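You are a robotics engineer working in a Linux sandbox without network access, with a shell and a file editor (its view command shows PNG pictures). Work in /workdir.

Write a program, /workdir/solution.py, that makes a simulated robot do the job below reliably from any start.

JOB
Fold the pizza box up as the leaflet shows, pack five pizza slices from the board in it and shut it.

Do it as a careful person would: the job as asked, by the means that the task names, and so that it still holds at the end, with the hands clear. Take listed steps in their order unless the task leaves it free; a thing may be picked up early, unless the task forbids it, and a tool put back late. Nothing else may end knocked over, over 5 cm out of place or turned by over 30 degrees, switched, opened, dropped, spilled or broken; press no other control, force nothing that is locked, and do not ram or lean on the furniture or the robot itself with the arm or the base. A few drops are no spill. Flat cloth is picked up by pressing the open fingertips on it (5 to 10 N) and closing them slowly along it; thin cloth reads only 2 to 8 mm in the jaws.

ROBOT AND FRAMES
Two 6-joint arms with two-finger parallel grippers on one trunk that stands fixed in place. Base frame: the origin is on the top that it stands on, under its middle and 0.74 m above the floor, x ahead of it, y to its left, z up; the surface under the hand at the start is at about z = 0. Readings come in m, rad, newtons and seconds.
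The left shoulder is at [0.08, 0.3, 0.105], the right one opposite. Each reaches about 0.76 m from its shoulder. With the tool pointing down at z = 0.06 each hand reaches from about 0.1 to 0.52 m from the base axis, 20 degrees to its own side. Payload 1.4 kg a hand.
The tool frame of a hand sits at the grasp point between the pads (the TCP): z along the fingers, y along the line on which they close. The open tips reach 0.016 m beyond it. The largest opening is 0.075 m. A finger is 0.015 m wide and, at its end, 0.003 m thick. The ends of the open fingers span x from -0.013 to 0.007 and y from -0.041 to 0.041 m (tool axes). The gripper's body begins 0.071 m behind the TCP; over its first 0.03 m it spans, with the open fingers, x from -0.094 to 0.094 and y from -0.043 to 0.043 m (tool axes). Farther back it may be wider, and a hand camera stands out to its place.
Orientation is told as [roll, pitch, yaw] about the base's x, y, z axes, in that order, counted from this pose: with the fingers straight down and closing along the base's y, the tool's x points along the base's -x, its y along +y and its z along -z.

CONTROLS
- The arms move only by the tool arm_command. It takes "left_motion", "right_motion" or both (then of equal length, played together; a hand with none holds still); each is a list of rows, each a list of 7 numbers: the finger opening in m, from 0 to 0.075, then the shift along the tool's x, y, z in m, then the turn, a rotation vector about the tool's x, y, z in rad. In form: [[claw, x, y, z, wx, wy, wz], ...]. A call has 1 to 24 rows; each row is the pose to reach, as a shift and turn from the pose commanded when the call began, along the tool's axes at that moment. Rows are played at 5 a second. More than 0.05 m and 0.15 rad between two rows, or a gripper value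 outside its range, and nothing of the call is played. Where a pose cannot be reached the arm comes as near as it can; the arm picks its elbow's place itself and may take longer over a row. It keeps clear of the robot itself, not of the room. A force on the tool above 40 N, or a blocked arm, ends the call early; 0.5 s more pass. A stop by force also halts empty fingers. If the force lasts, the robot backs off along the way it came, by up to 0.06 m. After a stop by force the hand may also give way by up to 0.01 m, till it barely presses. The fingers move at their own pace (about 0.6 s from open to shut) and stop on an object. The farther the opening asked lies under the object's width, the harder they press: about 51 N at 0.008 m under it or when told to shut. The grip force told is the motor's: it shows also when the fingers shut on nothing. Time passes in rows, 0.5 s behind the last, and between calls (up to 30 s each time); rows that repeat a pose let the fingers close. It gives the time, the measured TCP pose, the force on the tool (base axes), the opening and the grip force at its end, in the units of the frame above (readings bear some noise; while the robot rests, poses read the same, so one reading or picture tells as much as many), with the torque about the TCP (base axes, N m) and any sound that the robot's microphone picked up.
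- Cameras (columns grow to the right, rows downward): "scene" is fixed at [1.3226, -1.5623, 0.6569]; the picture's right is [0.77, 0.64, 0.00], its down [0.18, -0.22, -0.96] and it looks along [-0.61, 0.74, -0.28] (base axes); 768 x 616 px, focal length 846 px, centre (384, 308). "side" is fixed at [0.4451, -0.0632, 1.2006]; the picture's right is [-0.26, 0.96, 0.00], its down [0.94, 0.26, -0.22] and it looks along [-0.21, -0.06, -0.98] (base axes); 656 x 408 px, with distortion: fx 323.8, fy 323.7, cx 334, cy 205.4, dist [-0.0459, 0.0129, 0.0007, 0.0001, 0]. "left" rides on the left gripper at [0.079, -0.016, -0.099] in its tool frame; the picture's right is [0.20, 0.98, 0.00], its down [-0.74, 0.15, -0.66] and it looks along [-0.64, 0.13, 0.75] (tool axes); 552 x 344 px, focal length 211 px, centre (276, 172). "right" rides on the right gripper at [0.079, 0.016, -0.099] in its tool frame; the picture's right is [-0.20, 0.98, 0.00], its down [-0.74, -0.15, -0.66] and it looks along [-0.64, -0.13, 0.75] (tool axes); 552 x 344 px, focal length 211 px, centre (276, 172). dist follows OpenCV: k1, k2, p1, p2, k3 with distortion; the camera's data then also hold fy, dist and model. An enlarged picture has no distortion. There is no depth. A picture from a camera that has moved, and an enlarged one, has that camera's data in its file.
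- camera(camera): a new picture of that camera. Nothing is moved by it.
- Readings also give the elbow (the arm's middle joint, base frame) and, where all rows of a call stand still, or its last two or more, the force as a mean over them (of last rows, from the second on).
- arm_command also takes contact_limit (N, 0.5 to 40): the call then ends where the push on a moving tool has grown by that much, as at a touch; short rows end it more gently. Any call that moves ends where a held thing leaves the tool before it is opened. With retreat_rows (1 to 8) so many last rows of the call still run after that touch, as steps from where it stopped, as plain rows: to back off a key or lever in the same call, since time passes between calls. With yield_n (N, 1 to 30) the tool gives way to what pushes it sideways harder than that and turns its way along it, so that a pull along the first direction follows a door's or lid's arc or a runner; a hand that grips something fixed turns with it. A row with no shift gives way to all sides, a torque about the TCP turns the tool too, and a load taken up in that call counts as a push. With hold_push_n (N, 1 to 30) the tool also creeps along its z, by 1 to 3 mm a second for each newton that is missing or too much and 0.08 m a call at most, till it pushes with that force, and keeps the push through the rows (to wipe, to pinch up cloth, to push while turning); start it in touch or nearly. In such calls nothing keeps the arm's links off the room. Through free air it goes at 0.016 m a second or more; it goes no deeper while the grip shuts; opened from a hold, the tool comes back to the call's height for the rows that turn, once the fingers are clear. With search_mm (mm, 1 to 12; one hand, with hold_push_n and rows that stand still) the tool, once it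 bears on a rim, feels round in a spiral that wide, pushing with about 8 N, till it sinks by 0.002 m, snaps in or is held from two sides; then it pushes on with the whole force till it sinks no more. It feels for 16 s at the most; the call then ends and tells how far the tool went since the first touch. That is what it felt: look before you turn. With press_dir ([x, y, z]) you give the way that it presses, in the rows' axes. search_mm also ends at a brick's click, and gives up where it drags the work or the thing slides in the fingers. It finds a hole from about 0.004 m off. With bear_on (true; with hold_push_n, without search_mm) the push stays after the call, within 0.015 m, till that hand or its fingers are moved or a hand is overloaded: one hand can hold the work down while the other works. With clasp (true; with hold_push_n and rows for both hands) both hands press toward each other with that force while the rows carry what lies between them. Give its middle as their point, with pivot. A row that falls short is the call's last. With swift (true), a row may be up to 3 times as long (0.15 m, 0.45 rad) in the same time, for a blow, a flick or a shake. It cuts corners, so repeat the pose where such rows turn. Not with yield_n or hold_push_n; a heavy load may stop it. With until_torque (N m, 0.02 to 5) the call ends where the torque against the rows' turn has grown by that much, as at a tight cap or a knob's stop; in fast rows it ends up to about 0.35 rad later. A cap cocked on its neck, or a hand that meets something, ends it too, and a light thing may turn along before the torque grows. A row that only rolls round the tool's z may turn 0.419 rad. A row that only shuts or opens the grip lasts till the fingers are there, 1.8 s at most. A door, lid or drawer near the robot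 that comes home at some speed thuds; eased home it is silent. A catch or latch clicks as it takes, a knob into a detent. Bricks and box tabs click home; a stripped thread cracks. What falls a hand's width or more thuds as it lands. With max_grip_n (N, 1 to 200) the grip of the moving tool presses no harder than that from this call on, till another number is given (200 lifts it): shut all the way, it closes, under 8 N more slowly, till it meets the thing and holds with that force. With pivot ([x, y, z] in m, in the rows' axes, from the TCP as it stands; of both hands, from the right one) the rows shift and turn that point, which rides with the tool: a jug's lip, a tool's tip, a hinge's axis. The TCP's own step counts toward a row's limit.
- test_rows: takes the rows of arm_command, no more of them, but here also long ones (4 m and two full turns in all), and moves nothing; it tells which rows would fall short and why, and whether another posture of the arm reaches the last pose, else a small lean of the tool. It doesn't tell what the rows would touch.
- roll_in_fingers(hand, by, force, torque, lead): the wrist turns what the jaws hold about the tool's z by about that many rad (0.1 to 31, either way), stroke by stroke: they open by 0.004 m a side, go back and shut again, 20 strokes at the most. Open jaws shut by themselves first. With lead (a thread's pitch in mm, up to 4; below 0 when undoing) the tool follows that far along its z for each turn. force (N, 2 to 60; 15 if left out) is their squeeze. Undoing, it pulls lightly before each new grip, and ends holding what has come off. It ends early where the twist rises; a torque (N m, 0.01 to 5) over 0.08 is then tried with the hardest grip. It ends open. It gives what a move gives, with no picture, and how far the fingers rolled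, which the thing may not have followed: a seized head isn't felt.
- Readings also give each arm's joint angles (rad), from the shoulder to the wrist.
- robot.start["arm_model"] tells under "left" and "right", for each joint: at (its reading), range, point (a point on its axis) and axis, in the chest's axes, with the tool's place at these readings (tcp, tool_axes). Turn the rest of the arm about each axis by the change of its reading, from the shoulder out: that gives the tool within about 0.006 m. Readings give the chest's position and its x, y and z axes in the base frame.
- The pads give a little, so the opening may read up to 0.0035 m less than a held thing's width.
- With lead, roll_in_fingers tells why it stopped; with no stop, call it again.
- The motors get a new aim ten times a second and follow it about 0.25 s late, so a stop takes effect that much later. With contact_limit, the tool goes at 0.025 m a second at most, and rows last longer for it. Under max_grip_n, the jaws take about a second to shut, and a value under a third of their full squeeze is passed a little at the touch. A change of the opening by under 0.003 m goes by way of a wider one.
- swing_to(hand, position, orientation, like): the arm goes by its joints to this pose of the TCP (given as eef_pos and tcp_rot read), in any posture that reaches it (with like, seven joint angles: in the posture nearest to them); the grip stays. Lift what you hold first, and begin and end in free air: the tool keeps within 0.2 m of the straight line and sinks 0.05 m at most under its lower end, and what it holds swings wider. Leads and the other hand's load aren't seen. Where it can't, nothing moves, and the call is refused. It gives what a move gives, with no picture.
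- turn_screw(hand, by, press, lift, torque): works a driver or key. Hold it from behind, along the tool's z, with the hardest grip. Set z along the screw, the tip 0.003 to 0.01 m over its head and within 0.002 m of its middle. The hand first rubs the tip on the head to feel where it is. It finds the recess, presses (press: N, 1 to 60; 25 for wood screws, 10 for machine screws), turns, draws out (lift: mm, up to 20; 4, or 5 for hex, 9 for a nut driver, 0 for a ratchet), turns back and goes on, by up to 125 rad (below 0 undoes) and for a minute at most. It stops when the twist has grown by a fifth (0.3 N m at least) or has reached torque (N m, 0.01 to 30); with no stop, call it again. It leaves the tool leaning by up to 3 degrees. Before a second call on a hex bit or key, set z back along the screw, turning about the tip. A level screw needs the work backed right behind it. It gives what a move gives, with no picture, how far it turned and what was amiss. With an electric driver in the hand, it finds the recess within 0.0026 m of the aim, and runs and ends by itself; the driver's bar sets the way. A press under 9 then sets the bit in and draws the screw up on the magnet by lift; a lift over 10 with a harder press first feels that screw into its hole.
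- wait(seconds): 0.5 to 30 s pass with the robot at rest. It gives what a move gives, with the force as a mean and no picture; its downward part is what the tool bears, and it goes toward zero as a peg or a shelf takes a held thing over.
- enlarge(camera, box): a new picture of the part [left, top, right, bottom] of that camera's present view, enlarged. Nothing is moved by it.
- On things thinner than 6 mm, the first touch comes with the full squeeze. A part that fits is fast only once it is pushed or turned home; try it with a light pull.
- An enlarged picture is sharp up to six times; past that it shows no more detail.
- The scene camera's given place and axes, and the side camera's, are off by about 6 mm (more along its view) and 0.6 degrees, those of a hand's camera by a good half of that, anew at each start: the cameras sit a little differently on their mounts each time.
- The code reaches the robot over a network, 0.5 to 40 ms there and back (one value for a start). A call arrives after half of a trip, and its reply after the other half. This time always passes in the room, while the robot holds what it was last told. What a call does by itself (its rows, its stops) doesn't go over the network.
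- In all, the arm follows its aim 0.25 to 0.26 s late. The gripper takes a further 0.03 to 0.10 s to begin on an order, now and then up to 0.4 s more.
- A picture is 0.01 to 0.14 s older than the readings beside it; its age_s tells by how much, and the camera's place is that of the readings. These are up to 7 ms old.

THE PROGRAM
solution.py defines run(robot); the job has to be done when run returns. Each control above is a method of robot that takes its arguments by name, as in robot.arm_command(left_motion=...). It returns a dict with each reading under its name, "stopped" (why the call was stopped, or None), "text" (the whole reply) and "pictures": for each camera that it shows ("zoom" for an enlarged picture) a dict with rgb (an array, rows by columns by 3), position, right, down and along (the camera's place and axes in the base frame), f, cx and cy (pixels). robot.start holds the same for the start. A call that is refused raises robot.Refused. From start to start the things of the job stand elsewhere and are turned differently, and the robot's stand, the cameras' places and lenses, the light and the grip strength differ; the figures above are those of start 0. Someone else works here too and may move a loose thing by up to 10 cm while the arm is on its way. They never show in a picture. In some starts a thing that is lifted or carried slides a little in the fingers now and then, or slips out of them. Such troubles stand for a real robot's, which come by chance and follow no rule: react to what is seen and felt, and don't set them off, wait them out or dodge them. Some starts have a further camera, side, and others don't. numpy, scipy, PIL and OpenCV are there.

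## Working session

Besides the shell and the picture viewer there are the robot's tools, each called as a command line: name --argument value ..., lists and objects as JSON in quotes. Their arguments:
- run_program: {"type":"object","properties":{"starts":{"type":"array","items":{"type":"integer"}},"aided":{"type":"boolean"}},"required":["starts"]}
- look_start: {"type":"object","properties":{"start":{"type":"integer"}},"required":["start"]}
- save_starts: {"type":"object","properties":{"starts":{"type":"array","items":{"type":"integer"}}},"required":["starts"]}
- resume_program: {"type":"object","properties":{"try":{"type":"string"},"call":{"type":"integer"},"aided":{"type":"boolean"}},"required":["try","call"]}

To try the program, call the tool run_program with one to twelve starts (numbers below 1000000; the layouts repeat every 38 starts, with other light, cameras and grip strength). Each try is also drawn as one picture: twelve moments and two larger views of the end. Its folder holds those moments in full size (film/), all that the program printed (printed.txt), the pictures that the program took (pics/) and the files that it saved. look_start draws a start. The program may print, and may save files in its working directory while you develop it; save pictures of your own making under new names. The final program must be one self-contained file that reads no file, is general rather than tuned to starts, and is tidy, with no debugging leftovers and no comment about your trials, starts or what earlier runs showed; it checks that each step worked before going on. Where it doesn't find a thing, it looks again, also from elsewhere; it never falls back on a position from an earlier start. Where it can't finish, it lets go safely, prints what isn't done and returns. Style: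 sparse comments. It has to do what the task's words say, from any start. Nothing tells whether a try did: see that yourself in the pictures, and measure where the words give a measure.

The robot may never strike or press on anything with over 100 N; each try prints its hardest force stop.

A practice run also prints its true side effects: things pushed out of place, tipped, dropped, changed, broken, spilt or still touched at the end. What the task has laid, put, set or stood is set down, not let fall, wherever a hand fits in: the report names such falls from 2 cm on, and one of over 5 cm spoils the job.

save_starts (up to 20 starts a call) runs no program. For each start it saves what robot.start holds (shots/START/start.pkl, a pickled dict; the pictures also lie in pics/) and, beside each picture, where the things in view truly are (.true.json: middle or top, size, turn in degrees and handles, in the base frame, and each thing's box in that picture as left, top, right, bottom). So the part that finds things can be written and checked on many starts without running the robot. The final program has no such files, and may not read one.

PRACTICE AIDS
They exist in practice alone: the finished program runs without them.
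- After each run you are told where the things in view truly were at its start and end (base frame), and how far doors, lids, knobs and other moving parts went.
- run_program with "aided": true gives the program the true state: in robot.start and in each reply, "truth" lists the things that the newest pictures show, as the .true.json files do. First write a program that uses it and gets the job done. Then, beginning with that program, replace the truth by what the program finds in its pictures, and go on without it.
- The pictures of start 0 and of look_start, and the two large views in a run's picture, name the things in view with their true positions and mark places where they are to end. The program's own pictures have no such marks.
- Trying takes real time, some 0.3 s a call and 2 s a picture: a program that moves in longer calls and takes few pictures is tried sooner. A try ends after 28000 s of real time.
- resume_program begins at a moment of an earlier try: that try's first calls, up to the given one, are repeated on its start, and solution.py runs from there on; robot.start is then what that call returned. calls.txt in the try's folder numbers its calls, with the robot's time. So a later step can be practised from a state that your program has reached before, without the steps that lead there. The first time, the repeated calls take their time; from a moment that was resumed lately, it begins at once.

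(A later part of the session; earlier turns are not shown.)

run_program --starts '[61,65,58,59,60,62,64,80,89,94,84,91]' --aided true

```text
start 61: the program ran to its end; ended at 1203 s after 701 calls; force stops 5, the hardest at 47 N; side effects: none; picture: runs/052_start61/film.png
truly, at the start (base frame, m): pizza box middle [0.29, -0.282, 0.002], turned 95.0 degrees; pizza slice middle [0.332, 0.034, 0.022], turned 96.0 degrees; pizza box inside top [0.289, -0.282, 0.003], turned 95.0 degrees; pizza slice middle [0.183, 0.046, 0.022], turned 101.0 degrees; pizza slice middle [0.341, -0.043, 0.022], turned 100.0 degrees; pizza slice middle [0.192, -0.036, 0.022], turned 94.0 degrees; pizza slice middle [0.317, 0.109, 0.022], turned 99.0 degrees; pizza box front wall middle [0.394, -0.273, 0.002], turned to -0.0 degrees (shut 90.0, open 0.0); pizza box wall top middle [0.422, -0.271, 0.002], turned to -0.0 degrees (shut 90.0, open 0.0); pizza box inner wall middle [0.449, -0.269, 0.002], turned to -0.0 degrees (shut 90.0, open 0.0); pizza box left front ear middle [0.407, -0.424, 0.002], turned to -0.0 degrees (shut 90.0, open 0.0); pizza box left side middle [0.303, -0.433, 0.002], turned to 0.0 degrees (shut 90.0, open 0.0); pizza box right front ear middle [0.383, -0.123, 0.002], turned to -0.0 degrees (shut 90.0, open 0.0); pizza box right side middle [0.278, -0.131, 0.002], turned to 0.0 degrees (shut 90.0, open 0.0); pizza box back wall middle [0.187, -0.29, 0.002], turned to -0.0 degrees (shut 90.0, open 0.0); pizza box left back ear middle [0.2, -0.441, 0.002], turned to 0.0 degrees (shut 90.0, open 0.0)
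truly, at the end (base frame, m): pizza box middle [0.349, -0.237, 0.002], turned 167.0 degrees; pizza slice middle [0.436, -0.259, 0.013], turned -12.0 degrees; pizza box inside top [0.349, -0.239, 0.003], turned 167.0 degrees; pizza slice middle [0.395, -0.248, 0.013], turned -13.0 degrees; pizza slice middle [0.354, -0.24, 0.013], turned -13.0 degrees; pizza slice middle [0.308, -0.231, 0.013], turned -11.0 degrees; pizza slice middle [0.267, -0.222, 0.013], turned -11.0 degrees; pizza box lid middle [0.348, -0.244, 0.05], turned to 92.8 degrees (shut 90.0, open 0.0); pizza box wall top middle [0.366, -0.163, 0.051], turned to 86.5 degrees (shut 90.0, open 0.0); pizza box front wall middle [0.367, -0.16, 0.026], turned to 89.4 degrees (shut 90.0, open 0.0); pizza box lid flap middle [0.364, -0.171, 0.03], turned to 86.8 degrees (shut 90.0, open 0.0); pizza box inner wall middle [0.365, -0.167, 0.027], turned to 92.7 degrees (shut 90.0, open 0.0); pizza box back wall middle [0.332, -0.315, 0.026], turned to 87.4 degrees (shut 90.0, open 0.0); pizza box right front ear middle [0.271, -0.142, 0.026], turned to 89.6 degrees (shut 90.0, open 0.0); pizza box left front ear middle [0.461, -0.185, 0.026], turned to 89.6 degrees (shut 90.0, open 0.0); pizza box right lid wing middle [0.23, -0.214, 0.031], turned to 92.3 degrees (shut 90.0, open 0.0)
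truly, parts that move: pizza box front wall turns from 90 (shut) to 0 (open) degrees: -0 at the start, -1.6 to 90.5 on the way, 89.4 at the end; pizza box wall top turns from 90 (shut) to 0 (open) degrees: -0 at the start, -0.1 to 97.1 on the way, 86.5 at the end; pizza box inner wall turns from 90 (shut) to 0 (open) degrees: -0 at the start, -0.5 to 110.9 on the way, 92.7 at the end; pizza box left front ear turns from 90 (shut) to 0 (open) degrees: -0 at the start, -7.4 to 154.7 on the way, 89.6 at the end; pizza box left side turns from 90 (shut) to 0 (open) degrees: 0 at the start, 0 to 139.5 on the way, 89.1 at the end; pizza box right front ear turns from 90 (shut) to 0 (open) degrees: -0 at the start, -9.9 to 154.5 on the way, 89.6 at the end; pizza box right side turns from 90 (shut) to 0 (open) degrees: 0 at the start, 0 to 140.7 on the way, 89.6 at the end; pizza box back wall turns from 90 (shut) to 0 (open) degrees: -0 at the start, -1 to 90.6 on the way, 87.4 at the end
The box is folded, packed and shut.

start 65: the program ran to its end; ended at 261 s after 85 calls; force stops 0; side effects: none; picture: runs/052_start65/film.png
truly, at the start (base frame, m): pizza box middle [0.38, -0.359, 0.002], turned -177.0 degrees; pizza slice middle [0.331, 0.034, 0.022], turned 165.0 degrees; pizza box inside top [0.38, -0.361, 0.003], turned -177.0 degrees; pizza slice middle [0.481, 0.137, 0.022], turned 164.0 degrees; pizza slice middle [0.409, 0.006, 0.022], turned 158.0 degrees; pizza slice middle [0.408, 0.163, 0.022], turned 160.0 degrees; pizza slice middle [0.334, 0.183, 0.022], turned 163.0 degrees; pizza box front wall middle [0.375, -0.256, 0.002], turned to -0.0 degrees (shut 90.0, open 0.0); pizza box wall top middle [0.374, -0.228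, 0.002], turned to -0.0 degrees (shut 90.0, open 0.0); pizza box inner wall middle [0.372, -0.201, 0.002], turned to -0.0 degrees (shut 90.0, open 0.0); pizza box left front ear middle [0.526, -0.247, 0.002], turned to -0.0 degrees (shut 90.0, open 0.0); pizza box left side middle [0.531, -0.352, 0.002], turned to 0.0 degrees (shut 90.0, open 0.0); pizza box back wall middle [0.385, -0.463, 0.002], turned to -0.0 degrees (shut 90.0, open 0.0); pizza box right front ear middle [0.224, -0.262, 0.002], turned to -0.0 degrees (shut 90.0, open 0.0); pizza box right side middle [0.229, -0.367, 0.002], turned to 0.0 degrees (shut 90.0, open 0.0); board middle [0.385, 0.091, 0.006], turned 162.0 degrees
truly, at the end (base frame, m): pizza box middle [0.346, -0.311, 0.002], turned -172.0 degrees; pizza slice middle [0.331, 0.034, 0.022], turned 165.0 degrees; pizza box inside top [0.346, -0.313, 0.003], turned -172.0 degrees; pizza slice middle [0.481, 0.137, 0.022], turned 164.0 degrees; pizza slice middle [0.409, 0.006, 0.022], turned 158.0 degrees; pizza slice middle [0.408, 0.163, 0.022], turned 160.0 degrees; pizza slice middle [0.334, 0.183, 0.022], turned 163.0 degrees; pizza box right lid wing middle [0.236, -0.535, 0.002], turned to 0.3 degrees (shut 90.0, open 0.0); pizza box wall top middle [0.327, -0.181, 0.002], turned to 0.0 degrees (shut 90.0, open 0.0); pizza box inner wall middle [0.323, -0.154, 0.002], turned to 0.0 degrees (shut 90.0, open 0.0); pizza box front wall middle [0.331, -0.208, 0.002], turned to 0.2 degrees (shut 90.0, open 0.0); pizza box right front ear middle [0.181, -0.229, 0.002], turned to 0.2 degrees (shut 90.0, open 0.0); pizza box lid flap middle [0.389, -0.604, 0.002], turned to 0.0 degrees (shut 90.0, open 0.0); leaflet middle [0.031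, -0.662, 0.133], turned 101.0 degrees; pizza box right side middle [0.196, -0.333, 0.002], turned to 0.4 degrees (shut 90.0, open 0.0); pizza box lid middle [0.375, -0.511, 0.002], turned to -0.0 degrees (shut 90.0, open 0.0)
truly, parts that move: pizza box front wall turns from 90 (shut) to 0 (open) degrees: -0 at the start, -0 to 0.2 on the way, 0.2 at the end; pizza box wall top turns from 90 (shut) to 0 (open) degrees: -0 at the start, -0 to -0 on the way, 0 at the end; pizza box inner wall turns from 90 (shut) to 0 (open) degrees: -0 at the start, -0 to -0 on the way, 0 at the end; pizza box left front ear turns from 90 (shut) to 0 (open) degrees: -0 at the start, -0 to -0 on the way, 0 at the end; pizza box left side turns from 90 (shut) to 0 (open) degrees: 0 at the start, 0 to 73 on the way, 36.5 at the end; pizza box back wall turns from 90 (shut) to 0 (open) degrees: -0 at the start, -0 to -0 on the way, 0 at the end; pizza box right front ear turns from 90 (shut) to 0 (open) degrees: -0 at the start, -0 to 0.2 on the way, 0.2 at the end; pizza box right side turns from 90 (shut) to 0 (open) degrees: 0 at the start, 0 to 0.4 on the way, 0.4 at the end
Not done: the box was lost from sight; 0 of 5 slices are packed.

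start 58: the program ran to its end; ended at 1156 s after 687 calls; force stops 1, the hardest at 40 N; side effects: none; picture: runs/052_start58/film.png
truly, at the start (base frame, m): pizza box middle [0.278, -0.014, 0.002], turned 27.0 degrees; pizza slice middle [0.471, 0.459, 0.022], turned -58.0 degrees; pizza box inside top [0.277, -0.013, 0.003], turned 27.0 degrees; pizza slice middle [0.38, 0.332, 0.022], turned -56.0 degrees; pizza slice middle [0.518, 0.391, 0.022], turned -51.0 degrees; pizza slice middle [0.337, 0.395, 0.022], turned -52.0 degrees; pizza slice middle [0.429, 0.272, 0.022], turned -53.0 degrees; board middle [0.441, 0.376, 0.006], turned -54.0 degrees; pizza box right lid wing middle [0.311, 0.233, 0.002], turned to 0.0 degrees (shut 90.0, open 0.0); pizza box right back ear middle [0.366, 0.146, 0.002], turned to 0.0 degrees (shut 90.0, open 0.0); pizza box inner wall middle [0.35, -0.156, 0.002], turned to -0.0 degrees (shut 90.0, open 0.0); pizza box wall top middle [0.337, -0.132, 0.002], turned to -0.0 degrees (shut 90.0, open 0.0); pizza box front wall middle [0.325, -0.107, 0.002], turned to -0.0 degrees (shut 90.0, open 0.0); pizza box right side middle [0.413, 0.054, 0.002], turned to 0.0 degrees (shut 90.0, open 0.0); pizza box left front ear middle [0.191, -0.176, 0.002], turned to 0.0 degrees (shut 90.0, open 0.0); pizza box lid middle [0.186, 0.166, 0.002], turned to -0.0 degrees (shut 90.0, open 0.0)
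truly, at the end (base frame, m): pizza box middle [0.264, 0.055, 0.002], turned -136.0 degrees; pizza slice middle [0.331, 0.115, 0.013], turned -135.0 degrees; pizza box inside top [0.265, 0.054, 0.003], turned -136.0 degrees; pizza slice middle [0.303, 0.084, 0.013], turned -136.0 degrees; pizza slice middle [0.268, 0.06, 0.013], turned -136.0 degrees; pizza slice middle [0.242, 0.027, 0.013], turned -136.0 degrees; pizza slice middle [0.208, -0.006, 0.013], turned -135.0 degrees; pizza box lid middle [0.269, 0.05, 0.051], turned to 92.5 degrees (shut 90.0, open 0.0); pizza box wall top middle [0.211, 0.109, 0.051], turned to 83.5 degrees (shut 90.0, open 0.0); pizza box front wall middle [0.209, 0.112, 0.026], turned to 89.4 degrees (shut 90.0, open 0.0); pizza box lid flap middle [0.217, 0.103, 0.03], turned to 87.1 degrees (shut 90.0, open 0.0); pizza box inner wall middle [0.214, 0.107, 0.027], turned to 95.6 degrees (shut 90.0, open 0.0); pizza box right front ear middle [0.142, 0.041, 0.026], turned to 89.6 degrees (shut 90.0, open 0.0); pizza box right lid wing middle [0.18, -0.033, 0.032], turned to 92.8 degrees (shut 90.0, open 0.0); pizza box right side middle [0.174, -0.033, 0.026], turned to 90.1 degrees (shut 90.0, open 0.0); pizza box back wall middle [0.32, -0.002, 0.026], turned to 87.5 degrees (shut 90.0, open 0.0)
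truly, parts that move: pizza box right lid wing turns from 90 (shut) to 0 (open) degrees: 0 at the start, 0 to 165 on the way, 92.8 at the end; pizza box right back ear turns from 90 (shut) to 0 (open) degrees: 0 at the start, -7.6 to 169.6 on the way, 90.5 at the end; pizza box inner wall turns from 90 (shut) to 0 (open) degrees: -0 at the start, -0.4 to 110 on the way, 95.6 at the end; pizza box wall top turns from 90 (shut) to 0 (open) degrees: -0 at the start, -0 to 96.9 on the way, 83.5 at the end; pizza box front wall turns from 90 (shut) to 0 (open) degrees: -0 at the start, -0.2 to 90.6 on the way, 89.4 at the end; pizza box right side turns from 90 (shut) to 0 (open) degrees: 0 at the start, 0 to 139.5 on the way, 90.1 at the end; pizza box left front ear turns from 90 (shut) to 0 (open) degrees: 0 at the start, -8.7 to 155.1 on the way, 89.6 at the end; pizza box lid turns from 90 (shut) to 0 (open) degrees: -0 at the start, -1 to 92.5 on the way, 92.5 at the end
The box is folded, packed and shut.

start 59: the program ran to its end; ended at 1118 s after 681 calls; force stops 1, the hardest at 40 N; side effects: none; picture: runs/052_start59/film.png
truly, at the start (base frame, m): pizza box middle [0.28, -0.321, 0.002], turned 93.0 degrees; pizza slice middle [0.337, 0.035, 0.022], turned -4.0 degrees; pizza box inside top [0.278, -0.321, 0.003], turned 93.0 degrees; pizza slice middle [0.305, 0.18, 0.022], turned -2.0 degrees; pizza slice middle [0.183, 0.046, 0.022], turned -3.0 degrees; pizza slice middle [0.222, 0.189, 0.022], turned -9.0 degrees; pizza slice middle [0.26, 0.037, 0.022], turned -7.0 degrees; pizza box wall top middle [0.411, -0.314, 0.002], turned to -0.0 degrees (shut 90.0, open 0.0); pizza box front wall middle [0.383, -0.316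, 0.002], turned to -0.0 degrees (shut 90.0, open 0.0); pizza box inner wall middle [0.438, -0.313, 0.002], turned to -0.0 degrees (shut 90.0, open 0.0); pizza box right front ear middle [0.377, -0.165, 0.002], turned to -0.0 degrees (shut 90.0, open 0.0); pizza box left front ear middle [0.392, -0.466, 0.002], turned to -0.0 degrees (shut 90.0, open 0.0); pizza box right side middle [0.272, -0.17, 0.002], turned to 0.0 degrees (shut 90.0, open 0.0); pizza box left side middle [0.287, -0.472, 0.002], turned to 0.0 degrees (shut 90.0, open 0.0); board middle [0.266, 0.112, 0.006], turned -5.0 degrees; pizza box back wall middle [0.176, -0.326, 0.002], turned to -0.0 degrees (shut 90.0, open 0.0)
truly, at the end (base frame, m): pizza box middle [0.29, -0.182, 0.002], turned -176.0 degrees; pizza slice middle [0.378, -0.172, 0.013], turned 4.0 degrees; pizza box inside top [0.29, -0.184, 0.003], turned -176.0 degrees; pizza slice middle [0.336, -0.178, 0.013], turned 4.0 degrees; pizza slice middle [0.294, -0.183, 0.013], turned 4.0 degrees; pizza slice middle [0.252, -0.186, 0.013], turned 4.0 degrees; pizza slice middle [0.204, -0.189, 0.013], turned 5.0 degrees; pizza box lid middle [0.291, -0.189, 0.05], turned to 92.9 degrees (shut 90.0, open 0.0); pizza box wall top middle [0.284, -0.106, 0.051], turned to 81.7 degrees (shut 90.0, open 0.0); pizza box front wall middle [0.284, -0.103, 0.026], turned to 89.5 degrees (shut 90.0, open 0.0); pizza box inner wall middle [0.284, -0.11, 0.028], turned to 97.4 degrees (shut 90.0, open 0.0); pizza box lid flap middle [0.285, -0.115, 0.029], turned to 86.8 degrees (shut 90.0, open 0.0); pizza box back wall middle [0.296, -0.262, 0.026], turned to 87.4 degrees (shut 90.0, open 0.0); pizza box left front ear middle [0.381, -0.099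, 0.026], turned to 89.6 degrees (shut 90.0, open 0.0); pizza box right front ear middle [0.187, -0.114, 0.026], turned to 89.6 degrees (shut 90.0, open 0.0); pizza box right lid wing middle [0.169, -0.196, 0.031], turned to 91.3 degrees (shut 90.0, open 0.0)
truly, parts that move: pizza box wall top turns from 90 (shut) to 0 (open) degrees: -0 at the start, -0.1 to 96.8 on the way, 81.7 at the end; pizza box front wall turns from 90 (shut) to 0 (open) degrees: -0 at the start, -0.2 to 90.6 on the way, 89.5 at the end; pizza box inner wall turns from 90 (shut) to 0 (open) degrees: -0 at the start, -0.9 to 110 on the way, 97.4 at the end; pizza box right front ear turns from 90 (shut) to 0 (open) degrees: -0 at the start, -5 to 154 on the way, 89.6 at the end; pizza box left front ear turns from 90 (shut) to 0 (open) degrees: -0 at the start, -9.9 to 154.8 on the way, 89.6 at the end; pizza box right side turns from 90 (shut) to 0 (open) degrees: 0 at the start, 0 to 137.5 on the way, 89.7 at the end; pizza box left side turns from 90 (shut) to 0 (open) degrees: 0 at the start, 0 to 140.7 on the way, 89.4 at the end; pizza box back wall turns from 90 (shut) to 0 (open) degrees: -0 at the start, -1 to 90.5 on the way, 87.4 at the end
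The box is folded, packed and shut.

start 60: the program ran to its end; ended at 750 s after 403 calls; force stops 1, the hardest at 40 N; side effects: none; picture: runs/052_start60/film.png
truly, at the start (base frame, m): pizza box middle [0.307, -0.187, 0.002], turned 96.0 degrees; pizza slice middle [0.366, 0.106, 0.022], turned 0.0 degrees; pizza box inside top [0.305, -0.187, 0.003], turned 96.0 degrees; pizza slice middle [0.212, 0.108, 0.022], turned 1.0 degrees; pizza slice middle [0.289, 0.104, 0.022], turned -3.0 degrees; pizza slice middle [0.243, 0.253, 0.022], turned -5.0 degrees; pizza slice middle [0.326, 0.249, 0.022], turned 2.0 degrees; pizza box left front ear middle [0.428, -0.326, 0.002], turned to -0.0 degrees (shut 90.0, open 0.0); pizza box left side middle [0.324, -0.338, 0.002], turned to 0.0 degrees (shut 90.0, open 0.0); pizza box front wall middle [0.41, -0.176, 0.002], turned to -0.0 degrees (shut 90.0, open 0.0); pizza box wall top middle [0.438, -0.173, 0.002], turned to -0.0 degrees (shut 90.0, open 0.0); pizza box inner wall middle [0.465, -0.17, 0.002], turned to -0.0 degrees (shut 90.0, open 0.0); board middle [0.291, 0.179, 0.006], turned -1.0 degrees; pizza box left back ear middle [0.221, -0.349, 0.002], turned to 0.0 degrees (shut 90.0, open 0.0); pizza box back wall middle [0.204, -0.199, 0.002], turned to -0.0 degrees (shut 90.0, open 0.0); pizza box right front ear middle [0.395, -0.026, 0.002], turned to -0.0 degrees (shut 90.0, open 0.0)
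truly, at the end (base frame, m): pizza box middle [0.305, -0.16, 0.002], turned -171.0 degrees; pizza slice middle [0.366, 0.106, 0.022], turned 0.0 degrees; pizza box inside top [0.306, -0.161, 0.003], turned -171.0 degrees; pizza slice middle [0.212, 0.108, 0.022], turned 1.0 degrees; pizza slice middle [0.289, 0.104, 0.022], turned -3.0 degrees; pizza slice middle [0.243, 0.253, 0.022], turned -5.0 degrees; pizza slice middle [0.326, 0.249, 0.022], turned 2.0 degrees; pizza box right side middle [0.175, -0.181, 0.026], turned to 77.9 degrees (shut 90.0, open 0.0); pizza box right back ear middle [0.214, -0.253, 0.031], turned to 85.0 degrees (shut 90.0, open 0.0); pizza box right front ear middle [0.191, -0.1, 0.032], turned to 87.8 degrees (shut 90.0, open 0.0); pizza box inner wall middle [0.285, -0.031, 0.042], turned to 55.7 degrees (shut 90.0, open 0.0); pizza box wall top middle [0.285, -0.032, 0.016], turned to 24.5 degrees (shut 90.0, open 0.0); pizza box front wall middle [0.289, -0.058, 0.007], turned to 13.9 degrees (shut 90.0, open 0.0); pizza box back wall middle [0.322, -0.262, 0.002], turned to 0.0 degrees (shut 90.0, open 0.0); pizza box left back ear middle [0.419, -0.219, 0.03], turned to 88.5 degrees (shut 90.0, open 0.0); pizza box left front ear middle [0.393, -0.067, 0.03], turned to 85.8 degrees (shut 90.0, open 0.0)
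truly, parts that move: pizza box left front ear turns from 90 (shut) to 0 (open) degrees: -0 at the start, -10 to 151.8 on the way, 85.8 at the end; pizza box left side turns from 90 (shut) to 0 (open) degrees: 0 at the start, 0 to 140.8 on the way, 82.2 at the end; pizza box front wall turns from 90 (shut) to 0 (open) degrees: -0 at the start, -0.2 to 90.5 on the way, 13.9 at the end; pizza box wall top turns from 90 (shut) to 0 (open) degrees: -0 at the start, -0.1 to 89.4 on the way, 24.5 at the end; pizza box inner wall turns from 90 (shut) to 0 (open) degrees: -0 at the start, -0 to 125.4 on the way, 55.7 at the end; pizza box left back ear turns from 90 (shut) to 0 (open) degrees: 0 at the start, -10.2 to 167.7 on the way, 88.5 at the end; pizza box back wall turns from 90 (shut) to 0 (open) degrees: -0 at the start, -3.4 to 0.5 on the way, 0 at the end; pizza box right front ear turns from 90 (shut) to 0 (open) degrees: -0 at the start, -11.2 to 155.4 on the way, 87.8 at the end
Not done: the step "raise front" did not succeed; 0 of 5 slices are packed.

start 62: the program ran to its end; ended at 1030 s after 644 calls; force stops 0; side effects: none; picture: runs/052_start62/film.png
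truly, at the start (base frame, m): pizza box middle [0.358, -0.348, 0.002], turned 104.0 degrees; pizza slice middle [0.349, 0.15, 0.022], turned -9.0 degrees; pizza box inside top [0.356, -0.348, 0.003], turned 104.0 degrees; pizza slice middle [0.211, 0.032, 0.022], turned -10.0 degrees; pizza slice middle [0.286, 0.014, 0.022], turned -14.0 degrees; pizza slice middle [0.362, 0.002, 0.022], turned -11.0 degrees; pizza slice middle [0.269, 0.169, 0.022], turned -16.0 degrees; pizza box front wall middle [0.459, -0.323, 0.002], turned to -0.0 degrees (shut 90.0, open 0.0); pizza box wall top middle [0.486, -0.317, 0.002], turned to -0.0 degrees (shut 90.0, open 0.0); pizza box inner wall middle [0.512, -0.31, 0.002], turned to -0.0 degrees (shut 90.0, open 0.0); pizza box right front ear middle [0.424, -0.176, 0.002], turned to -0.0 degrees (shut 90.0, open 0.0); pizza box right side middle [0.322, -0.201, 0.002], turned to 0.0 degrees (shut 90.0, open 0.0); pizza box back wall middle [0.257, -0.372, 0.002], turned to -0.0 degrees (shut 90.0, open 0.0); pizza box right back ear middle [0.222, -0.225, 0.002], turned to 0.0 degrees (shut 90.0, open 0.0); pizza box left front ear middle [0.495, -0.47, 0.002], turned to -0.0 degrees (shut 90.0, open 0.0); pizza box left side middle [0.393, -0.495, 0.002], turned to 0.0 degrees (shut 90.0, open 0.0)
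truly, at the end (base frame, m): pizza box middle [0.328, -0.187, 0.002], turned 171.0 degrees; pizza slice middle [0.413, -0.207, 0.013], turned 170.0 degrees; pizza box inside top [0.327, -0.189, 0.003], turned 171.0 degrees; pizza slice middle [0.372, -0.197, 0.013], turned 171.0 degrees; pizza slice middle [0.331, -0.187, 0.013], turned -10.0 degrees; pizza slice middle [0.283, -0.184, 0.013], turned -9.0 degrees; pizza slice middle [0.242, -0.176, 0.013], turned -10.0 degrees; pizza box lid middle [0.326, -0.194, 0.051], turned to 92.5 degrees (shut 90.0, open 0.0); pizza box wall top middle [0.34, -0.112, 0.051], turned to 84.6 degrees (shut 90.0, open 0.0); pizza box front wall middle [0.34, -0.109, 0.026], turned to 89.4 degrees (shut 90.0, open 0.0); pizza box lid flap middle [0.338, -0.12, 0.031], turned to 87.2 degrees (shut 90.0, open 0.0); pizza box inner wall middle [0.339, -0.116, 0.027], turned to 94.5 degrees (shut 90.0, open 0.0); pizza box back wall middle [0.315, -0.266, 0.026], turned to 87.4 degrees (shut 90.0, open 0.0); pizza box left front ear middle [0.436, -0.127, 0.026], turned to 89.6 degrees (shut 90.0, open 0.0); pizza box right front ear middle [0.243, -0.096, 0.026], turned to 89.6 degrees (shut 90.0, open 0.0); pizza box right lid wing middle [0.206, -0.171, 0.032], turned to 88.9 degrees (shut 90.0, open 0.0)
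truly, parts that move: pizza box front wall turns from 90 (shut) to 0 (open) degrees: -0 at the start, -1.3 to 90.5 on the way, 89.4 at the end; pizza box wall top turns from 90 (shut) to 0 (open) degrees: -0 at the start, -0.1 to 96.3 on the way, 84.6 at the end; pizza box inner wall turns from 90 (shut) to 0 (open) degrees: -0 at the start, -0.3 to 97.5 on the way, 94.5 at the end; pizza box right front ear turns from 90 (shut) to 0 (open) degrees: -0 at the start, -8.8 to 155.1 on the way, 89.6 at the end; pizza box right side turns from 90 (shut) to 0 (open) degrees: 0 at the start, 0 to 140.1 on the way, 89.7 at the end; pizza box back wall turns from 90 (shut) to 0 (open) degrees: -0 at the start, -1.3 to 90.5 on the way, 87.4 at the end; pizza box right back ear turns from 90 (shut) to 0 (open) degrees: 0 at the start, -8.9 to 159.5 on the way, 86.9 at the end; pizza box left front ear turns from 90 (shut) to 0 (open) degrees: -0 at the start, -8.7 to 146.3 on the way, 89.6 at the end
The box is folded, packed and shut.

start 64: the program ran to its end; ended at 595 s after 299 calls; force stops 2, the hardest at 40 N; side effects: none; picture: runs/052_start64/film.png
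truly, at the start (base frame, m): pizza box middle [0.245, 0.104, 0.002], turned 118.0 degrees; pizza slice middle [0.175, 0.655, 0.022], turned -31.0 degrees; pizza box inside top [0.244, 0.104, 0.003], turned 118.0 degrees; pizza slice middle [0.248, 0.615, 0.022], turned -24.0 degrees; pizza slice middle [0.084, 0.537, 0.022], turned -25.0 degrees; pizza slice middle [0.152, 0.5, 0.022], turned -29.0 degrees; pizza slice middle [0.222, 0.469, 0.022], turned -26.0 degrees; pizza box inner wall middle [0.386, 0.178, 0.002], turned to -0.0 degrees (shut 90.0, open 0.0); pizza box right front ear middle [0.268, 0.287, 0.002], turned to -0.0 degrees (shut 90.0, open 0.0); pizza box wall top middle [0.362, 0.166, 0.002], turned to -0.0 degrees (shut 90.0, open 0.0); pizza box front wall middle [0.337, 0.153, 0.002], turned to -0.0 degrees (shut 90.0, open 0.0); pizza box right side middle [0.175, 0.238, 0.002], turned to 0.0 degrees (shut 90.0, open 0.0); pizza box left front ear middle [0.409, 0.019, 0.002], turned to -0.0 degrees (shut 90.0, open 0.0); pizza box left side middle [0.316, -0.029, 0.002], turned to 0.0 degrees (shut 90.0, open 0.0); pizza box left back ear middle [0.224, -0.077, 0.002], turned to 0.0 degrees (shut 90.0, open 0.0); pizza box left lid wing middle [0.129, -0.116, 0.002], turned to 0.0 degrees (shut 90.0, open 0.0)
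truly, at the end (base frame, m): pizza box middle [0.259, 0.116, 0.002], turned 165.0 degrees; pizza slice middle [0.175, 0.655, 0.022], turned -31.0 degrees; pizza box inside top [0.258, 0.114, 0.003], turned 165.0 degrees; pizza slice middle [0.248, 0.615, 0.022], turned -24.0 degrees; pizza slice middle [0.084, 0.537, 0.022], turned -25.0 degrees; pizza slice middle [0.152, 0.5, 0.022], turned -29.0 degrees; pizza slice middle [0.222, 0.469, 0.022], turned -26.0 degrees; pizza box wall top middle [0.279, 0.189, 0.051], turned to 86.1 degrees (shut 90.0, open 0.0); pizza box inner wall middle [0.278, 0.186, 0.027], turned to 93.1 degrees (shut 90.0, open 0.0); pizza box front wall middle [0.28, 0.193, 0.026], turned to 89.4 degrees (shut 90.0, open 0.0); pizza box left side middle [0.381, 0.082, 0.026], turned to 89.4 degrees (shut 90.0, open 0.0); pizza box left back ear middle [0.334, 0.016, 0.027], turned to 88.9 degrees (shut 90.0, open 0.0); pizza box right front ear middle [0.185, 0.215, 0.027], turned to 89.6 degrees (shut 90.0, open 0.0); pizza box left front ear middle [0.373, 0.163, 0.026], turned to 89.6 degrees (shut 90.0, open 0.0); pizza box right side middle [0.136, 0.15, 0.026], turned to 89.0 degrees (shut 90.0, open 0.0); pizza box back wall middle [0.231, 0.016, 0.002], turned to -0.4 degrees (shut 90.0, open 0.0)
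truly, parts that move: pizza box inner wall turns from 90 (shut) to 0 (open) degrees: -0 at the start, -0.1 to 93.7 on the way, 93.1 at the end; pizza box right front ear turns from 90 (shut) to 0 (open) degrees: -0 at the start, -13 to 154.4 on the way, 89.6 at the end; pizza box wall top turns from 90 (shut) to 0 (open) degrees: -0 at the start, -0.4 to 97.2 on the way, 86.1 at the end; pizza box front wall turns from 90 (shut) to 0 (open) degrees: -0 at the start, -0.8 to 90.6 on the way, 89.4 at the end; pizza box right side turns from 90 (shut) to 0 (open) degrees: 0 at the start, 0 to 142.1 on the way, 89 at the end; pizza box left front ear turns from 90 (shut) to 0 (open) degrees: -0 at the start, -11.1 to 155.5 on the way, 89.6 at the end; pizza box left side turns from 90 (shut) to 0 (open) degrees: 0 at the start, 0 to 141.2 on the way, 89.4 at the end; pizza box left back ear turns from 90 (shut) to 0 (open) degrees: 0 at the start, -11.3 to 168.2 on the way, 88.9 at the end
Not done: the step "pry wing+" did not succeed; 0 of 5 slices are packed.

start 80: the program ran to its end; ended at 1039 s after 634 calls; force stops 0; side effects: none; picture: runs/052_start80/film.png
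truly, at the start (base frame, m): pizza box middle [0.302, -0.263, 0.002], turned 119.0 degrees; pizza slice middle [0.269, 0.187, 0.022], turned 6.0 degrees; pizza box inside top [0.3, -0.264, 0.003], turned 119.0 degrees; pizza slice middle [0.186, 0.185, 0.022], turned -1.0 degrees; pizza slice middle [0.243, 0.04, 0.022], turned 1.0 degrees; pizza slice middle [0.166, 0.038, 0.022], turned 5.0 degrees; pizza slice middle [0.32, 0.047, 0.022], turned 4.0 degrees; pizza box left front ear middle [0.466, -0.345, 0.002], turned to -0.0 degrees (shut 90.0, open 0.0); pizza box front wall middle [0.393, -0.213, 0.002], turned to -0.0 degrees (shut 90.0, open 0.0); pizza box wall top middle [0.417, -0.2, 0.002], turned to -0.0 degrees (shut 90.0, open 0.0); pizza box left side middle [0.374, -0.395, 0.002], turned to 0.0 degrees (shut 90.0, open 0.0); pizza box inner wall middle [0.441, -0.187, 0.002], turned to -0.0 degrees (shut 90.0, open 0.0); pizza box left back ear middle [0.283, -0.445, 0.002], turned to 0.0 degrees (shut 90.0, open 0.0); pizza box back wall middle [0.21, -0.312, 0.002], turned to -0.0 degrees (shut 90.0, open 0.0); pizza box right front ear middle [0.321, -0.08, 0.002], turned to -0.0 degrees (shut 90.0, open 0.0); board middle [0.24, 0.115, 0.006], turned 3.0 degrees
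truly, at the end (base frame, m): pizza box middle [0.28, -0.157, 0.002], turned -179.0 degrees; pizza slice middle [0.367, -0.157, 0.013], turned 1.0 degrees; pizza box inside top [0.28, -0.159, 0.003], turned -179.0 degrees; pizza slice middle [0.326, -0.156, 0.013], turned 1.0 degrees; pizza slice middle [0.284, -0.157, 0.013], turned 1.0 degrees; pizza slice middle [0.242, -0.157, 0.013], turned 1.0 degrees; pizza slice middle [0.194, -0.159, 0.013], turned 0.0 degrees; pizza box lid middle [0.28, -0.165, 0.051], turned to 92.2 degrees (shut 90.0, open 0.0); pizza box wall top middle [0.28, -0.081, 0.051], turned to 82.0 degrees (shut 90.0, open 0.0); pizza box front wall middle [0.28, -0.078, 0.026], turned to 89.5 degrees (shut 90.0, open 0.0); pizza box lid flap middle [0.28, -0.09, 0.031], turned to 87.4 degrees (shut 90.0, open 0.0); pizza box inner wall middle [0.28, -0.085, 0.027], turned to 97.1 degrees (shut 90.0, open 0.0); pizza box back wall middle [0.281, -0.238, 0.026], turned to 87.4 degrees (shut 90.0, open 0.0); pizza box left front ear middle [0.377, -0.081, 0.026], turned to 89.6 degrees (shut 90.0, open 0.0); pizza box right front ear middle [0.182, -0.082, 0.026], turned to 89.6 degrees (shut 90.0, open 0.0); pizza box right lid wing middle [0.16, -0.162, 0.032], turned to 93.5 degrees (shut 90.0, open 0.0)
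truly, parts that move: pizza box left front ear turns from 90 (shut) to 0 (open) degrees: -0 at the start, -8.5 to 154.6 on the way, 89.6 at the end; pizza box front wall turns from 90 (shut) to 0 (open) degrees: -0 at the start, -0.4 to 90.6 on the way, 89.5 at the end; pizza box wall top turns from 90 (shut) to 0 (open) degrees: -0 at the start, -0.3 to 97.2 on the way, 82 at the end; pizza box left side turns from 90 (shut) to 0 (open) degrees: 0 at the start, 0 to 139.6 on the way, 89.3 at the end; pizza box inner wall turns from 90 (shut) to 0 (open) degrees: -0 at the start, -0.7 to 110.1 on the way, 97.1 at the end; pizza box left back ear turns from 90 (shut) to 0 (open) degrees: 0 at the start, -8.7 to 160.4 on the way, 87.4 at the end; pizza box back wall turns from 90 (shut) to 0 (open) degrees: -0 at the start, -1.1 to 90.5 on the way, 87.4 at the end; pizza box right front ear turns from 90 (shut) to 0 (open) degrees: -0 at the start, -6.2 to 154.5 on the way, 89.6 at the end
The box is folded, packed and shut.

start 89: the program ran to its end; ended at 1378 s after 877 calls; force stops 3, the hardest at 52 N; side effects: none; picture: runs/052_start89/film.png
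truly, at the start (base frame, m): pizza box middle [0.469, -0.261, 0.002], turned 80.0 degrees; pizza slice middle [0.432, -0.02, 0.022], turned 91.0 degrees; pizza box inside top [0.468, -0.261, 0.003], turned 80.0 degrees; pizza slice middle [0.287, 0.011, 0.022], turned 85.0 degrees; pizza slice middle [0.291, 0.093, 0.022], turned 92.0 degrees; pizza slice middle [0.434, 0.134, 0.022], turned 90.0 degrees; pizza slice middle [0.436, 0.057, 0.022], turned 87.0 degrees; pizza box back wall middle [0.367, -0.244, 0.002], turned to -0.0 degrees (shut 90.0, open 0.0); pizza box left back ear middle [0.342, -0.393, 0.002], turned to 0.0 degrees (shut 90.0, open 0.0); pizza box left side middle [0.444, -0.41, 0.002], turned to 0.0 degrees (shut 90.0, open 0.0); pizza box lid middle [0.27, -0.228, 0.002], turned to -0.0 degrees (shut 90.0, open 0.0); pizza box left lid wing middle [0.243, -0.366, 0.002], turned to 0.0 degrees (shut 90.0, open 0.0); pizza box front wall middle [0.572, -0.279, 0.002], turned to -0.0 degrees (shut 90.0, open 0.0); pizza box left front ear middle [0.548, -0.428, 0.002], turned to -0.0 degrees (shut 90.0, open 0.0); pizza box wall top middle [0.599, -0.283, 0.002], turned to -0.0 degrees (shut 90.0, open 0.0); pizza box right back ear middle [0.393, -0.095, 0.002], turned to 0.0 degrees (shut 90.0, open 0.0)
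truly, at the end (base frame, m): pizza box middle [0.448, -0.213, 0.002], turned 180.0 degrees; pizza slice middle [0.54, -0.218, 0.013], turned 178.0 degrees; pizza box inside top [0.448, -0.215, 0.003], turned 180.0 degrees; pizza slice middle [0.498, -0.215, 0.013], turned 178.0 degrees; pizza slice middle [0.454, -0.212, 0.013], turned 178.0 degrees; pizza slice middle [0.41, -0.216, 0.013], turned 178.0 degrees; pizza slice middle [0.363, -0.213, 0.013], turned 0.0 degrees; pizza box wall top middle [0.448, -0.137, 0.051], turned to 83.1 degrees (shut 90.0, open 0.0); pizza box lid middle [0.448, -0.22, 0.047], turned to 94.8 degrees (shut 90.0, open 0.0); pizza box right front ear middle [0.351, -0.136, 0.026], turned to 89.6 degrees (shut 90.0, open 0.0); pizza box inner wall middle [0.448, -0.141, 0.027], turned to 96.0 degrees (shut 90.0, open 0.0); pizza box front wall middle [0.449, -0.134, 0.026], turned to 89.5 degrees (shut 90.0, open 0.0); pizza box lid flap middle [0.448, -0.145, 0.024], turned to 84.9 degrees (shut 90.0, open 0.0); pizza box back wall middle [0.448, -0.293, 0.026], turned to 87.6 degrees (shut 90.0, open 0.0); pizza box right back ear middle [0.349, -0.288, 0.026], turned to 89.4 degrees (shut 90.0, open 0.0); pizza box right lid wing middle [0.326, -0.217, 0.028], turned to 89.5 degrees (shut 90.0, open 0.0)
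truly, parts that move: pizza box back wall turns from 90 (shut) to 0 (open) degrees: -0 at the start, -1.3 to 90.5 on the way, 87.6 at the end; pizza box left back ear turns from 90 (shut) to 0 (open) degrees: 0 at the start, -9.2 to 159.8 on the way, 89.5 at the end; pizza box left side turns from 90 (shut) to 0 (open) degrees: 0 at the start, 0 to 138.6 on the way, 90.1 at the end; pizza box lid turns from 90 (shut) to 0 (open) degrees: -0 at the start, -1 to 95 on the way, 94.8 at the end; pizza box left lid wing turns from 90 (shut) to 0 (open) degrees: 0 at the start, 0 to 159.5 on the way, 92.3 at the end; pizza box front wall turns from 90 (shut) to 0 (open) degrees: -0 at the start, -0.6 to 90.6 on the way, 89.5 at the end; pizza box left front ear turns from 90 (shut) to 0 (open) degrees: -0 at the start, -9.1 to 158.8 on the way, 89.6 at the end; pizza box wall top turns from 90 (shut) to 0 (open) degrees: -0 at the start, -0.3 to 96.7 on the way, 83.1 at the end
Not done: the step "shut lid" did not succeed; 5 of 5 slices are packed.

start 94: the program ran to its end; ended at 1160 s after 720 calls; force stops 1, the hardest at 40 N; side effects: none; picture: runs/052_start94/film.png
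truly, at the start (base frame, m): pizza box middle [0.278, -0.02, 0.002], turned 16.0 degrees; pizza slice middle [0.462, 0.351, 0.022], turned 115.0 degrees; pizza box inside top [0.278, -0.018, 0.003], turned 16.0 degrees; pizza slice middle [0.637, 0.303, 0.022], turned 114.0 degrees; pizza slice middle [0.61, 0.375, 0.022], turned 110.0 degrees; pizza slice middle [0.577, 0.445, 0.022], turned 113.0 degrees; pizza slice middle [0.491, 0.273, 0.022], turned 108.0 degrees; pizza box inner wall middle [0.323, -0.172, 0.002], turned to -0.0 degrees (shut 90.0, open 0.0); pizza box wall top middle [0.315, -0.146, 0.002], turned to -0.0 degrees (shut 90.0, open 0.0); pizza box front wall middle [0.307, -0.119, 0.002], turned to -0.0 degrees (shut 90.0, open 0.0); pizza box right front ear middle [0.453, -0.078, 0.002], turned to -0.0 degrees (shut 90.0, open 0.0); pizza box lid flap middle [0.195, 0.265, 0.002], turned to 0.0 degrees (shut 90.0, open 0.0); pizza box left front ear middle [0.163, -0.163, 0.002], turned to -0.0 degrees (shut 90.0, open 0.0); pizza box right side middle [0.423, 0.023, 0.002], turned to 0.0 degrees (shut 90.0, open 0.0); pizza box left side middle [0.133, -0.062, 0.002], turned to 0.0 degrees (shut 90.0, open 0.0); pizza box lid middle [0.221, 0.174, 0.002], turned to 0.0 degrees (shut 90.0, open 0.0)
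truly, at the end (base frame, m): pizza box middle [0.289, 0.075, 0.002], turned -140.0 degrees; pizza slice middle [0.359, 0.132, 0.013], turned 40.0 degrees; pizza box inside top [0.29, 0.074, 0.003], turned -140.0 degrees; pizza slice middle [0.328, 0.104, 0.013], turned 40.0 degrees; pizza slice middle [0.294, 0.079, 0.013], turned 40.0 degrees; pizza slice middle [0.261, 0.052, 0.013], turned 40.0 degrees; pizza slice middle [0.225, 0.022, 0.013], turned 40.0 degrees; pizza box lid middle [0.293, 0.069, 0.05], turned to 92.9 degrees (shut 90.0, open 0.0); pizza box wall top middle [0.24, 0.133, 0.051], turned to 82.9 degrees (shut 90.0, open 0.0); pizza box front wall middle [0.238, 0.136, 0.026], turned to 89.5 degrees (shut 90.0, open 0.0); pizza box lid flap middle [0.245, 0.127, 0.029], turned to 86.8 degrees (shut 90.0, open 0.0); pizza box inner wall middle [0.242, 0.13, 0.027], turned to 96.2 degrees (shut 90.0, open 0.0); pizza box left front ear middle [0.315, 0.196, 0.026], turned to 89.6 degrees (shut 90.0, open 0.0); pizza box left lid wing middle [0.384, 0.149, 0.031], turned to 93.3 degrees (shut 90.0, open 0.0); pizza box back wall middle [0.34, 0.013, 0.026], turned to 87.5 degrees (shut 90.0, open 0.0); pizza box left side middle [0.386, 0.156, 0.026], turned to 89.6 degrees (shut 90.0, open 0.0)
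truly, parts that move: pizza box inner wall turns from 90 (shut) to 0 (open) degrees: -0 at the start, -0 to 110.6 on the way, 96.2 at the end; pizza box wall top turns from 90 (shut) to 0 (open) degrees: -0 at the start, -0.4 to 96.1 on the way, 82.9 at the end; pizza box front wall turns from 90 (shut) to 0 (open) degrees: -0 at the start, -0.8 to 90.6 on the way, 89.5 at the end; pizza box right front ear turns from 90 (shut) to 0 (open) degrees: -0 at the start, -9.7 to 155.3 on the way, 89.6 at the end; pizza box lid flap turns from 90 (shut) to 0 (open) degrees: 0 at the start, 0 to 127.2 on the way, 86.8 at the end; pizza box left front ear turns from 90 (shut) to 0 (open) degrees: -0 at the start, -8.9 to 154.7 on the way, 89.6 at the end; pizza box right side turns from 90 (shut) to 0 (open) degrees: 0 at the start, 0 to 140.6 on the way, 90.2 at the end; pizza box left side turns from 90 (shut) to 0 (open) degrees: 0 at the start, 0 to 138.6 on the way, 89.6 at the end
The box is folded, packed and shut.

start 84: the program ran to its end; ended at 1164 s after 722 calls; force stops 1, the hardest at 42 N; side effects: none; picture: runs/052_start84/film.png
truly, at the start (base frame, m): pizza box middle [0.255, -0.305, 0.002], turned 98.0 degrees; pizza slice middle [0.36, 0.069, 0.022], turned 105.0 degrees; pizza box inside top [0.253, -0.306, 0.003], turned 98.0 degrees; pizza slice middle [0.211, 0.058, 0.022], turned 110.0 degrees; pizza slice middle [0.381, -0.005, 0.022], turned 109.0 degrees; pizza slice middle [0.334, 0.141, 0.022], turned 108.0 degrees; pizza slice middle [0.234, -0.022, 0.022], turned 103.0 degrees; pizza box wall top middle [0.385, -0.286, 0.002], turned to -0.0 degrees (shut 90.0, open 0.0); pizza box inner wall middle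 [0.412, -0.282, 0.002], turned to -0.0 degrees (shut 90.0, open 0.0); pizza box front wall middle [0.358, -0.29, 0.002], turned to -0.0 degrees (shut 90.0, open 0.0); pizza box left front ear middle [0.381, -0.439, 0.002], turned to -0.0 degrees (shut 90.0, open 0.0); pizza box right front ear middle [0.337, -0.141, 0.002], turned to -0.0 degrees (shut 90.0, open 0.0); pizza box left side middle [0.277, -0.455, 0.002], turned to 0.0 degrees (shut 90.0, open 0.0); pizza box right side middle [0.233, -0.156, 0.002], turned to 0.0 degrees (shut 90.0, open 0.0); pizza box back wall middle [0.152, -0.321, 0.002], turned to -0.0 degrees (shut 90.0, open 0.0); board middle [0.289, 0.047, 0.006], turned 107.0 degrees
truly, at the end (base frame, m): pizza box middle [0.378, -0.227, 0.002], turned 170.0 degrees; pizza slice middle [0.465, -0.244, 0.013], turned -10.0 degrees; pizza box inside top [0.378, -0.228, 0.003], turned 170.0 degrees; pizza slice middle [0.423, -0.238, 0.013], turned -10.0 degrees; pizza slice middle [0.382, -0.23, 0.013], turned -10.0 degrees; pizza slice middle [0.34, -0.223, 0.013], turned -9.0 degrees; pizza slice middle [0.294, -0.212, 0.013], turned -10.0 degrees; pizza box lid middle [0.377, -0.234, 0.05], turned to 92.9 degrees (shut 90.0, open 0.0); pizza box wall top middle [0.392, -0.152, 0.051], turned to 87.5 degrees (shut 90.0, open 0.0); pizza box front wall middle [0.393, -0.149, 0.026], turned to 89.4 degrees (shut 90.0, open 0.0); pizza box inner wall middle [0.391, -0.156, 0.027], turned to 91.6 degrees (shut 90.0, open 0.0); pizza box lid flap middle [0.39, -0.16, 0.029], turned to 86.7 degrees (shut 90.0, open 0.0); pizza box back wall middle [0.364, -0.306, 0.026], turned to 87.4 degrees (shut 90.0, open 0.0); pizza box right front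 ear middle [0.296, -0.135, 0.026], turned to 89.6 degrees (shut 90.0, open 0.0); pizza box left front ear middle [0.488, -0.169, 0.026], turned to 89.6 degrees (shut 90.0, open 0.0); pizza box right lid wing middle [0.258, -0.209, 0.031], turned to 92.1 degrees (shut 90.0, open 0.0)
truly, parts that move: pizza box wall top turns from 90 (shut) to 0 (open) degrees: -0 at the start, -0 to 96.4 on the way, 87.5 at the end; pizza box inner wall turns from 90 (shut) to 0 (open) degrees: -0 at the start, -0.5 to 101.3 on the way, 91.6 at the end; pizza box front wall turns from 90 (shut) to 0 (open) degrees: -0 at the start, -0.2 to 90.6 on the way, 89.4 at the end; pizza box left front ear turns from 90 (shut) to 0 (open) degrees: -0 at the start, -11.5 to 154.6 on the way, 89.6 at the end; pizza box right front ear turns from 90 (shut) to 0 (open) degrees: -0 at the start, -17.1 to 152.6 on the way, 89.6 at the end; pizza box left side turns from 90 (shut) to 0 (open) degrees: 0 at the start, 0 to 141.4 on the way, 89.8 at the end; pizza box right side turns from 90 (shut) to 0 (open) degrees: 0 at the start, 0 to 143.8 on the way, 89.7 at the end; pizza box back wall turns from 90 (shut) to 0 (open) degrees: -0 at the start, -1.2 to 90.5 on the way, 87.4 at the end
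The box is folded, packed and shut.

start 91: the program ran to its end; ended at 1032 s after 629 calls; force stops 0; side effects: none; picture: runs/052_start91/film.png
truly, at the start (base frame, m): pizza box middle [0.339, -0.239, 0.002], turned 78.0 degrees; pizza slice middle [0.331, 0.037, 0.022], turned 4.0 degrees; pizza box inside top [0.337, -0.239, 0.003], turned 78.0 degrees; pizza slice middle [0.407, 0.049, 0.022], turned 7.0 degrees; pizza slice middle [0.254, 0.03, 0.022], turned 8.0 degrees; pizza slice middle [0.265, 0.178, 0.022], turned 2.0 degrees; pizza slice middle [0.348, 0.185, 0.022], turned 9.0 degrees; pizza box front wall middle [0.441, -0.261, 0.002], turned to -0.0 degrees (shut 90.0, open 0.0); pizza box wall top middle [0.468, -0.266, 0.002], turned to 0.0 degrees (shut 90.0, open 0.0); pizza box inner wall middle [0.494, -0.272, 0.002], turned to 0.0 degrees (shut 90.0, open 0.0); pizza box left front ear middle [0.41, -0.409, 0.002], turned to -0.0 degrees (shut 90.0, open 0.0); pizza box left side middle [0.308, -0.387, 0.002], turned to 0.0 degrees (shut 90.0, open 0.0); pizza box back wall middle [0.237, -0.218, 0.002], turned to 0.0 degrees (shut 90.0, open 0.0); board middle [0.323, 0.111, 0.006], turned 6.0 degrees; pizza box right front ear middle [0.473, -0.113, 0.002], turned to -0.0 degrees (shut 90.0, open 0.0); pizza box left back ear middle [0.207, -0.365, 0.002], turned to 0.0 degrees (shut 90.0, open 0.0)
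truly, at the end (base frame, m): pizza box middle [0.306, -0.174, 0.002], turned -175.0 degrees; pizza slice middle [0.394, -0.169, 0.013], turned 5.0 degrees; pizza box inside top [0.306, -0.175, 0.003], turned -175.0 degrees; pizza slice middle [0.352, -0.171, 0.013], turned 5.0 degrees; pizza slice middle [0.31, -0.173, 0.013], turned 5.0 degrees; pizza slice middle [0.268, -0.18, 0.013], turned 5.0 degrees; pizza slice middle [0.221, -0.183, 0.013], turned 5.0 degrees; pizza box lid middle [0.306, -0.181, 0.051], turned to 91.9 degrees (shut 90.0, open 0.0); pizza box wall top middle [0.299, -0.098, 0.051], turned to 82.4 degrees (shut 90.0, open 0.0); pizza box front wall middle [0.299, -0.095, 0.026], turned to 89.5 degrees (shut 90.0, open 0.0); pizza box lid flap middle [0.3, -0.106, 0.032], turned to 87.7 degrees (shut 90.0, open 0.0); pizza box inner wall middle [0.299, -0.102, 0.027], turned to 96.7 degrees (shut 90.0, open 0.0); pizza box back wall middle [0.312, -0.254, 0.026], turned to 87.4 degrees (shut 90.0, open 0.0); pizza box left front ear middle [0.396, -0.09, 0.026], turned to 89.6 degrees (shut 90.0, open 0.0); pizza box right front ear middle [0.202, -0.106, 0.026], turned to 89.6 degrees (shut 90.0, open 0.0); pizza box right lid wing middle [0.185, -0.188, 0.033], turned to 92.4 degrees (shut 90.0, open 0.0)
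truly, parts that move: pizza box front wall turns from 90 (shut) to 0 (open) degrees: -0 at the start, -1.4 to 90.5 on the way, 89.5 at the end; pizza box wall top turns from 90 (shut) to 0 (open) degrees: 0 at the start, -0.3 to 97 on the way, 82.4 at the end; pizza box inner wall turns from 90 (shut) to 0 (open) degrees: 0 at the start, -0.4 to 109.4 on the way, 96.7 at the end; pizza box left front ear turns from 90 (shut) to 0 (open) degrees: -0 at the start, -6.8 to 155 on the way, 89.6 at the end; pizza box left side turns from 90 (shut) to 0 (open) degrees: 0 at the start, 0 to 138 on the way, 89.9 at the end; pizza box back wall turns from 90 (shut) to 0 (open) degrees: 0 at the start, -1 to 90.6 on the way, 87.4 at the end; pizza box right front ear turns from 90 (shut) to 0 (open) degrees: -0 at the start, -7 to 154.4 on the way, 89.6 at the end; pizza box left back ear turns from 90 (shut) to 0 (open) degrees: 0 at the start, -6.9 to 167.8 on the way, 89.5 at the end
The box is folded, packed and shut.
```

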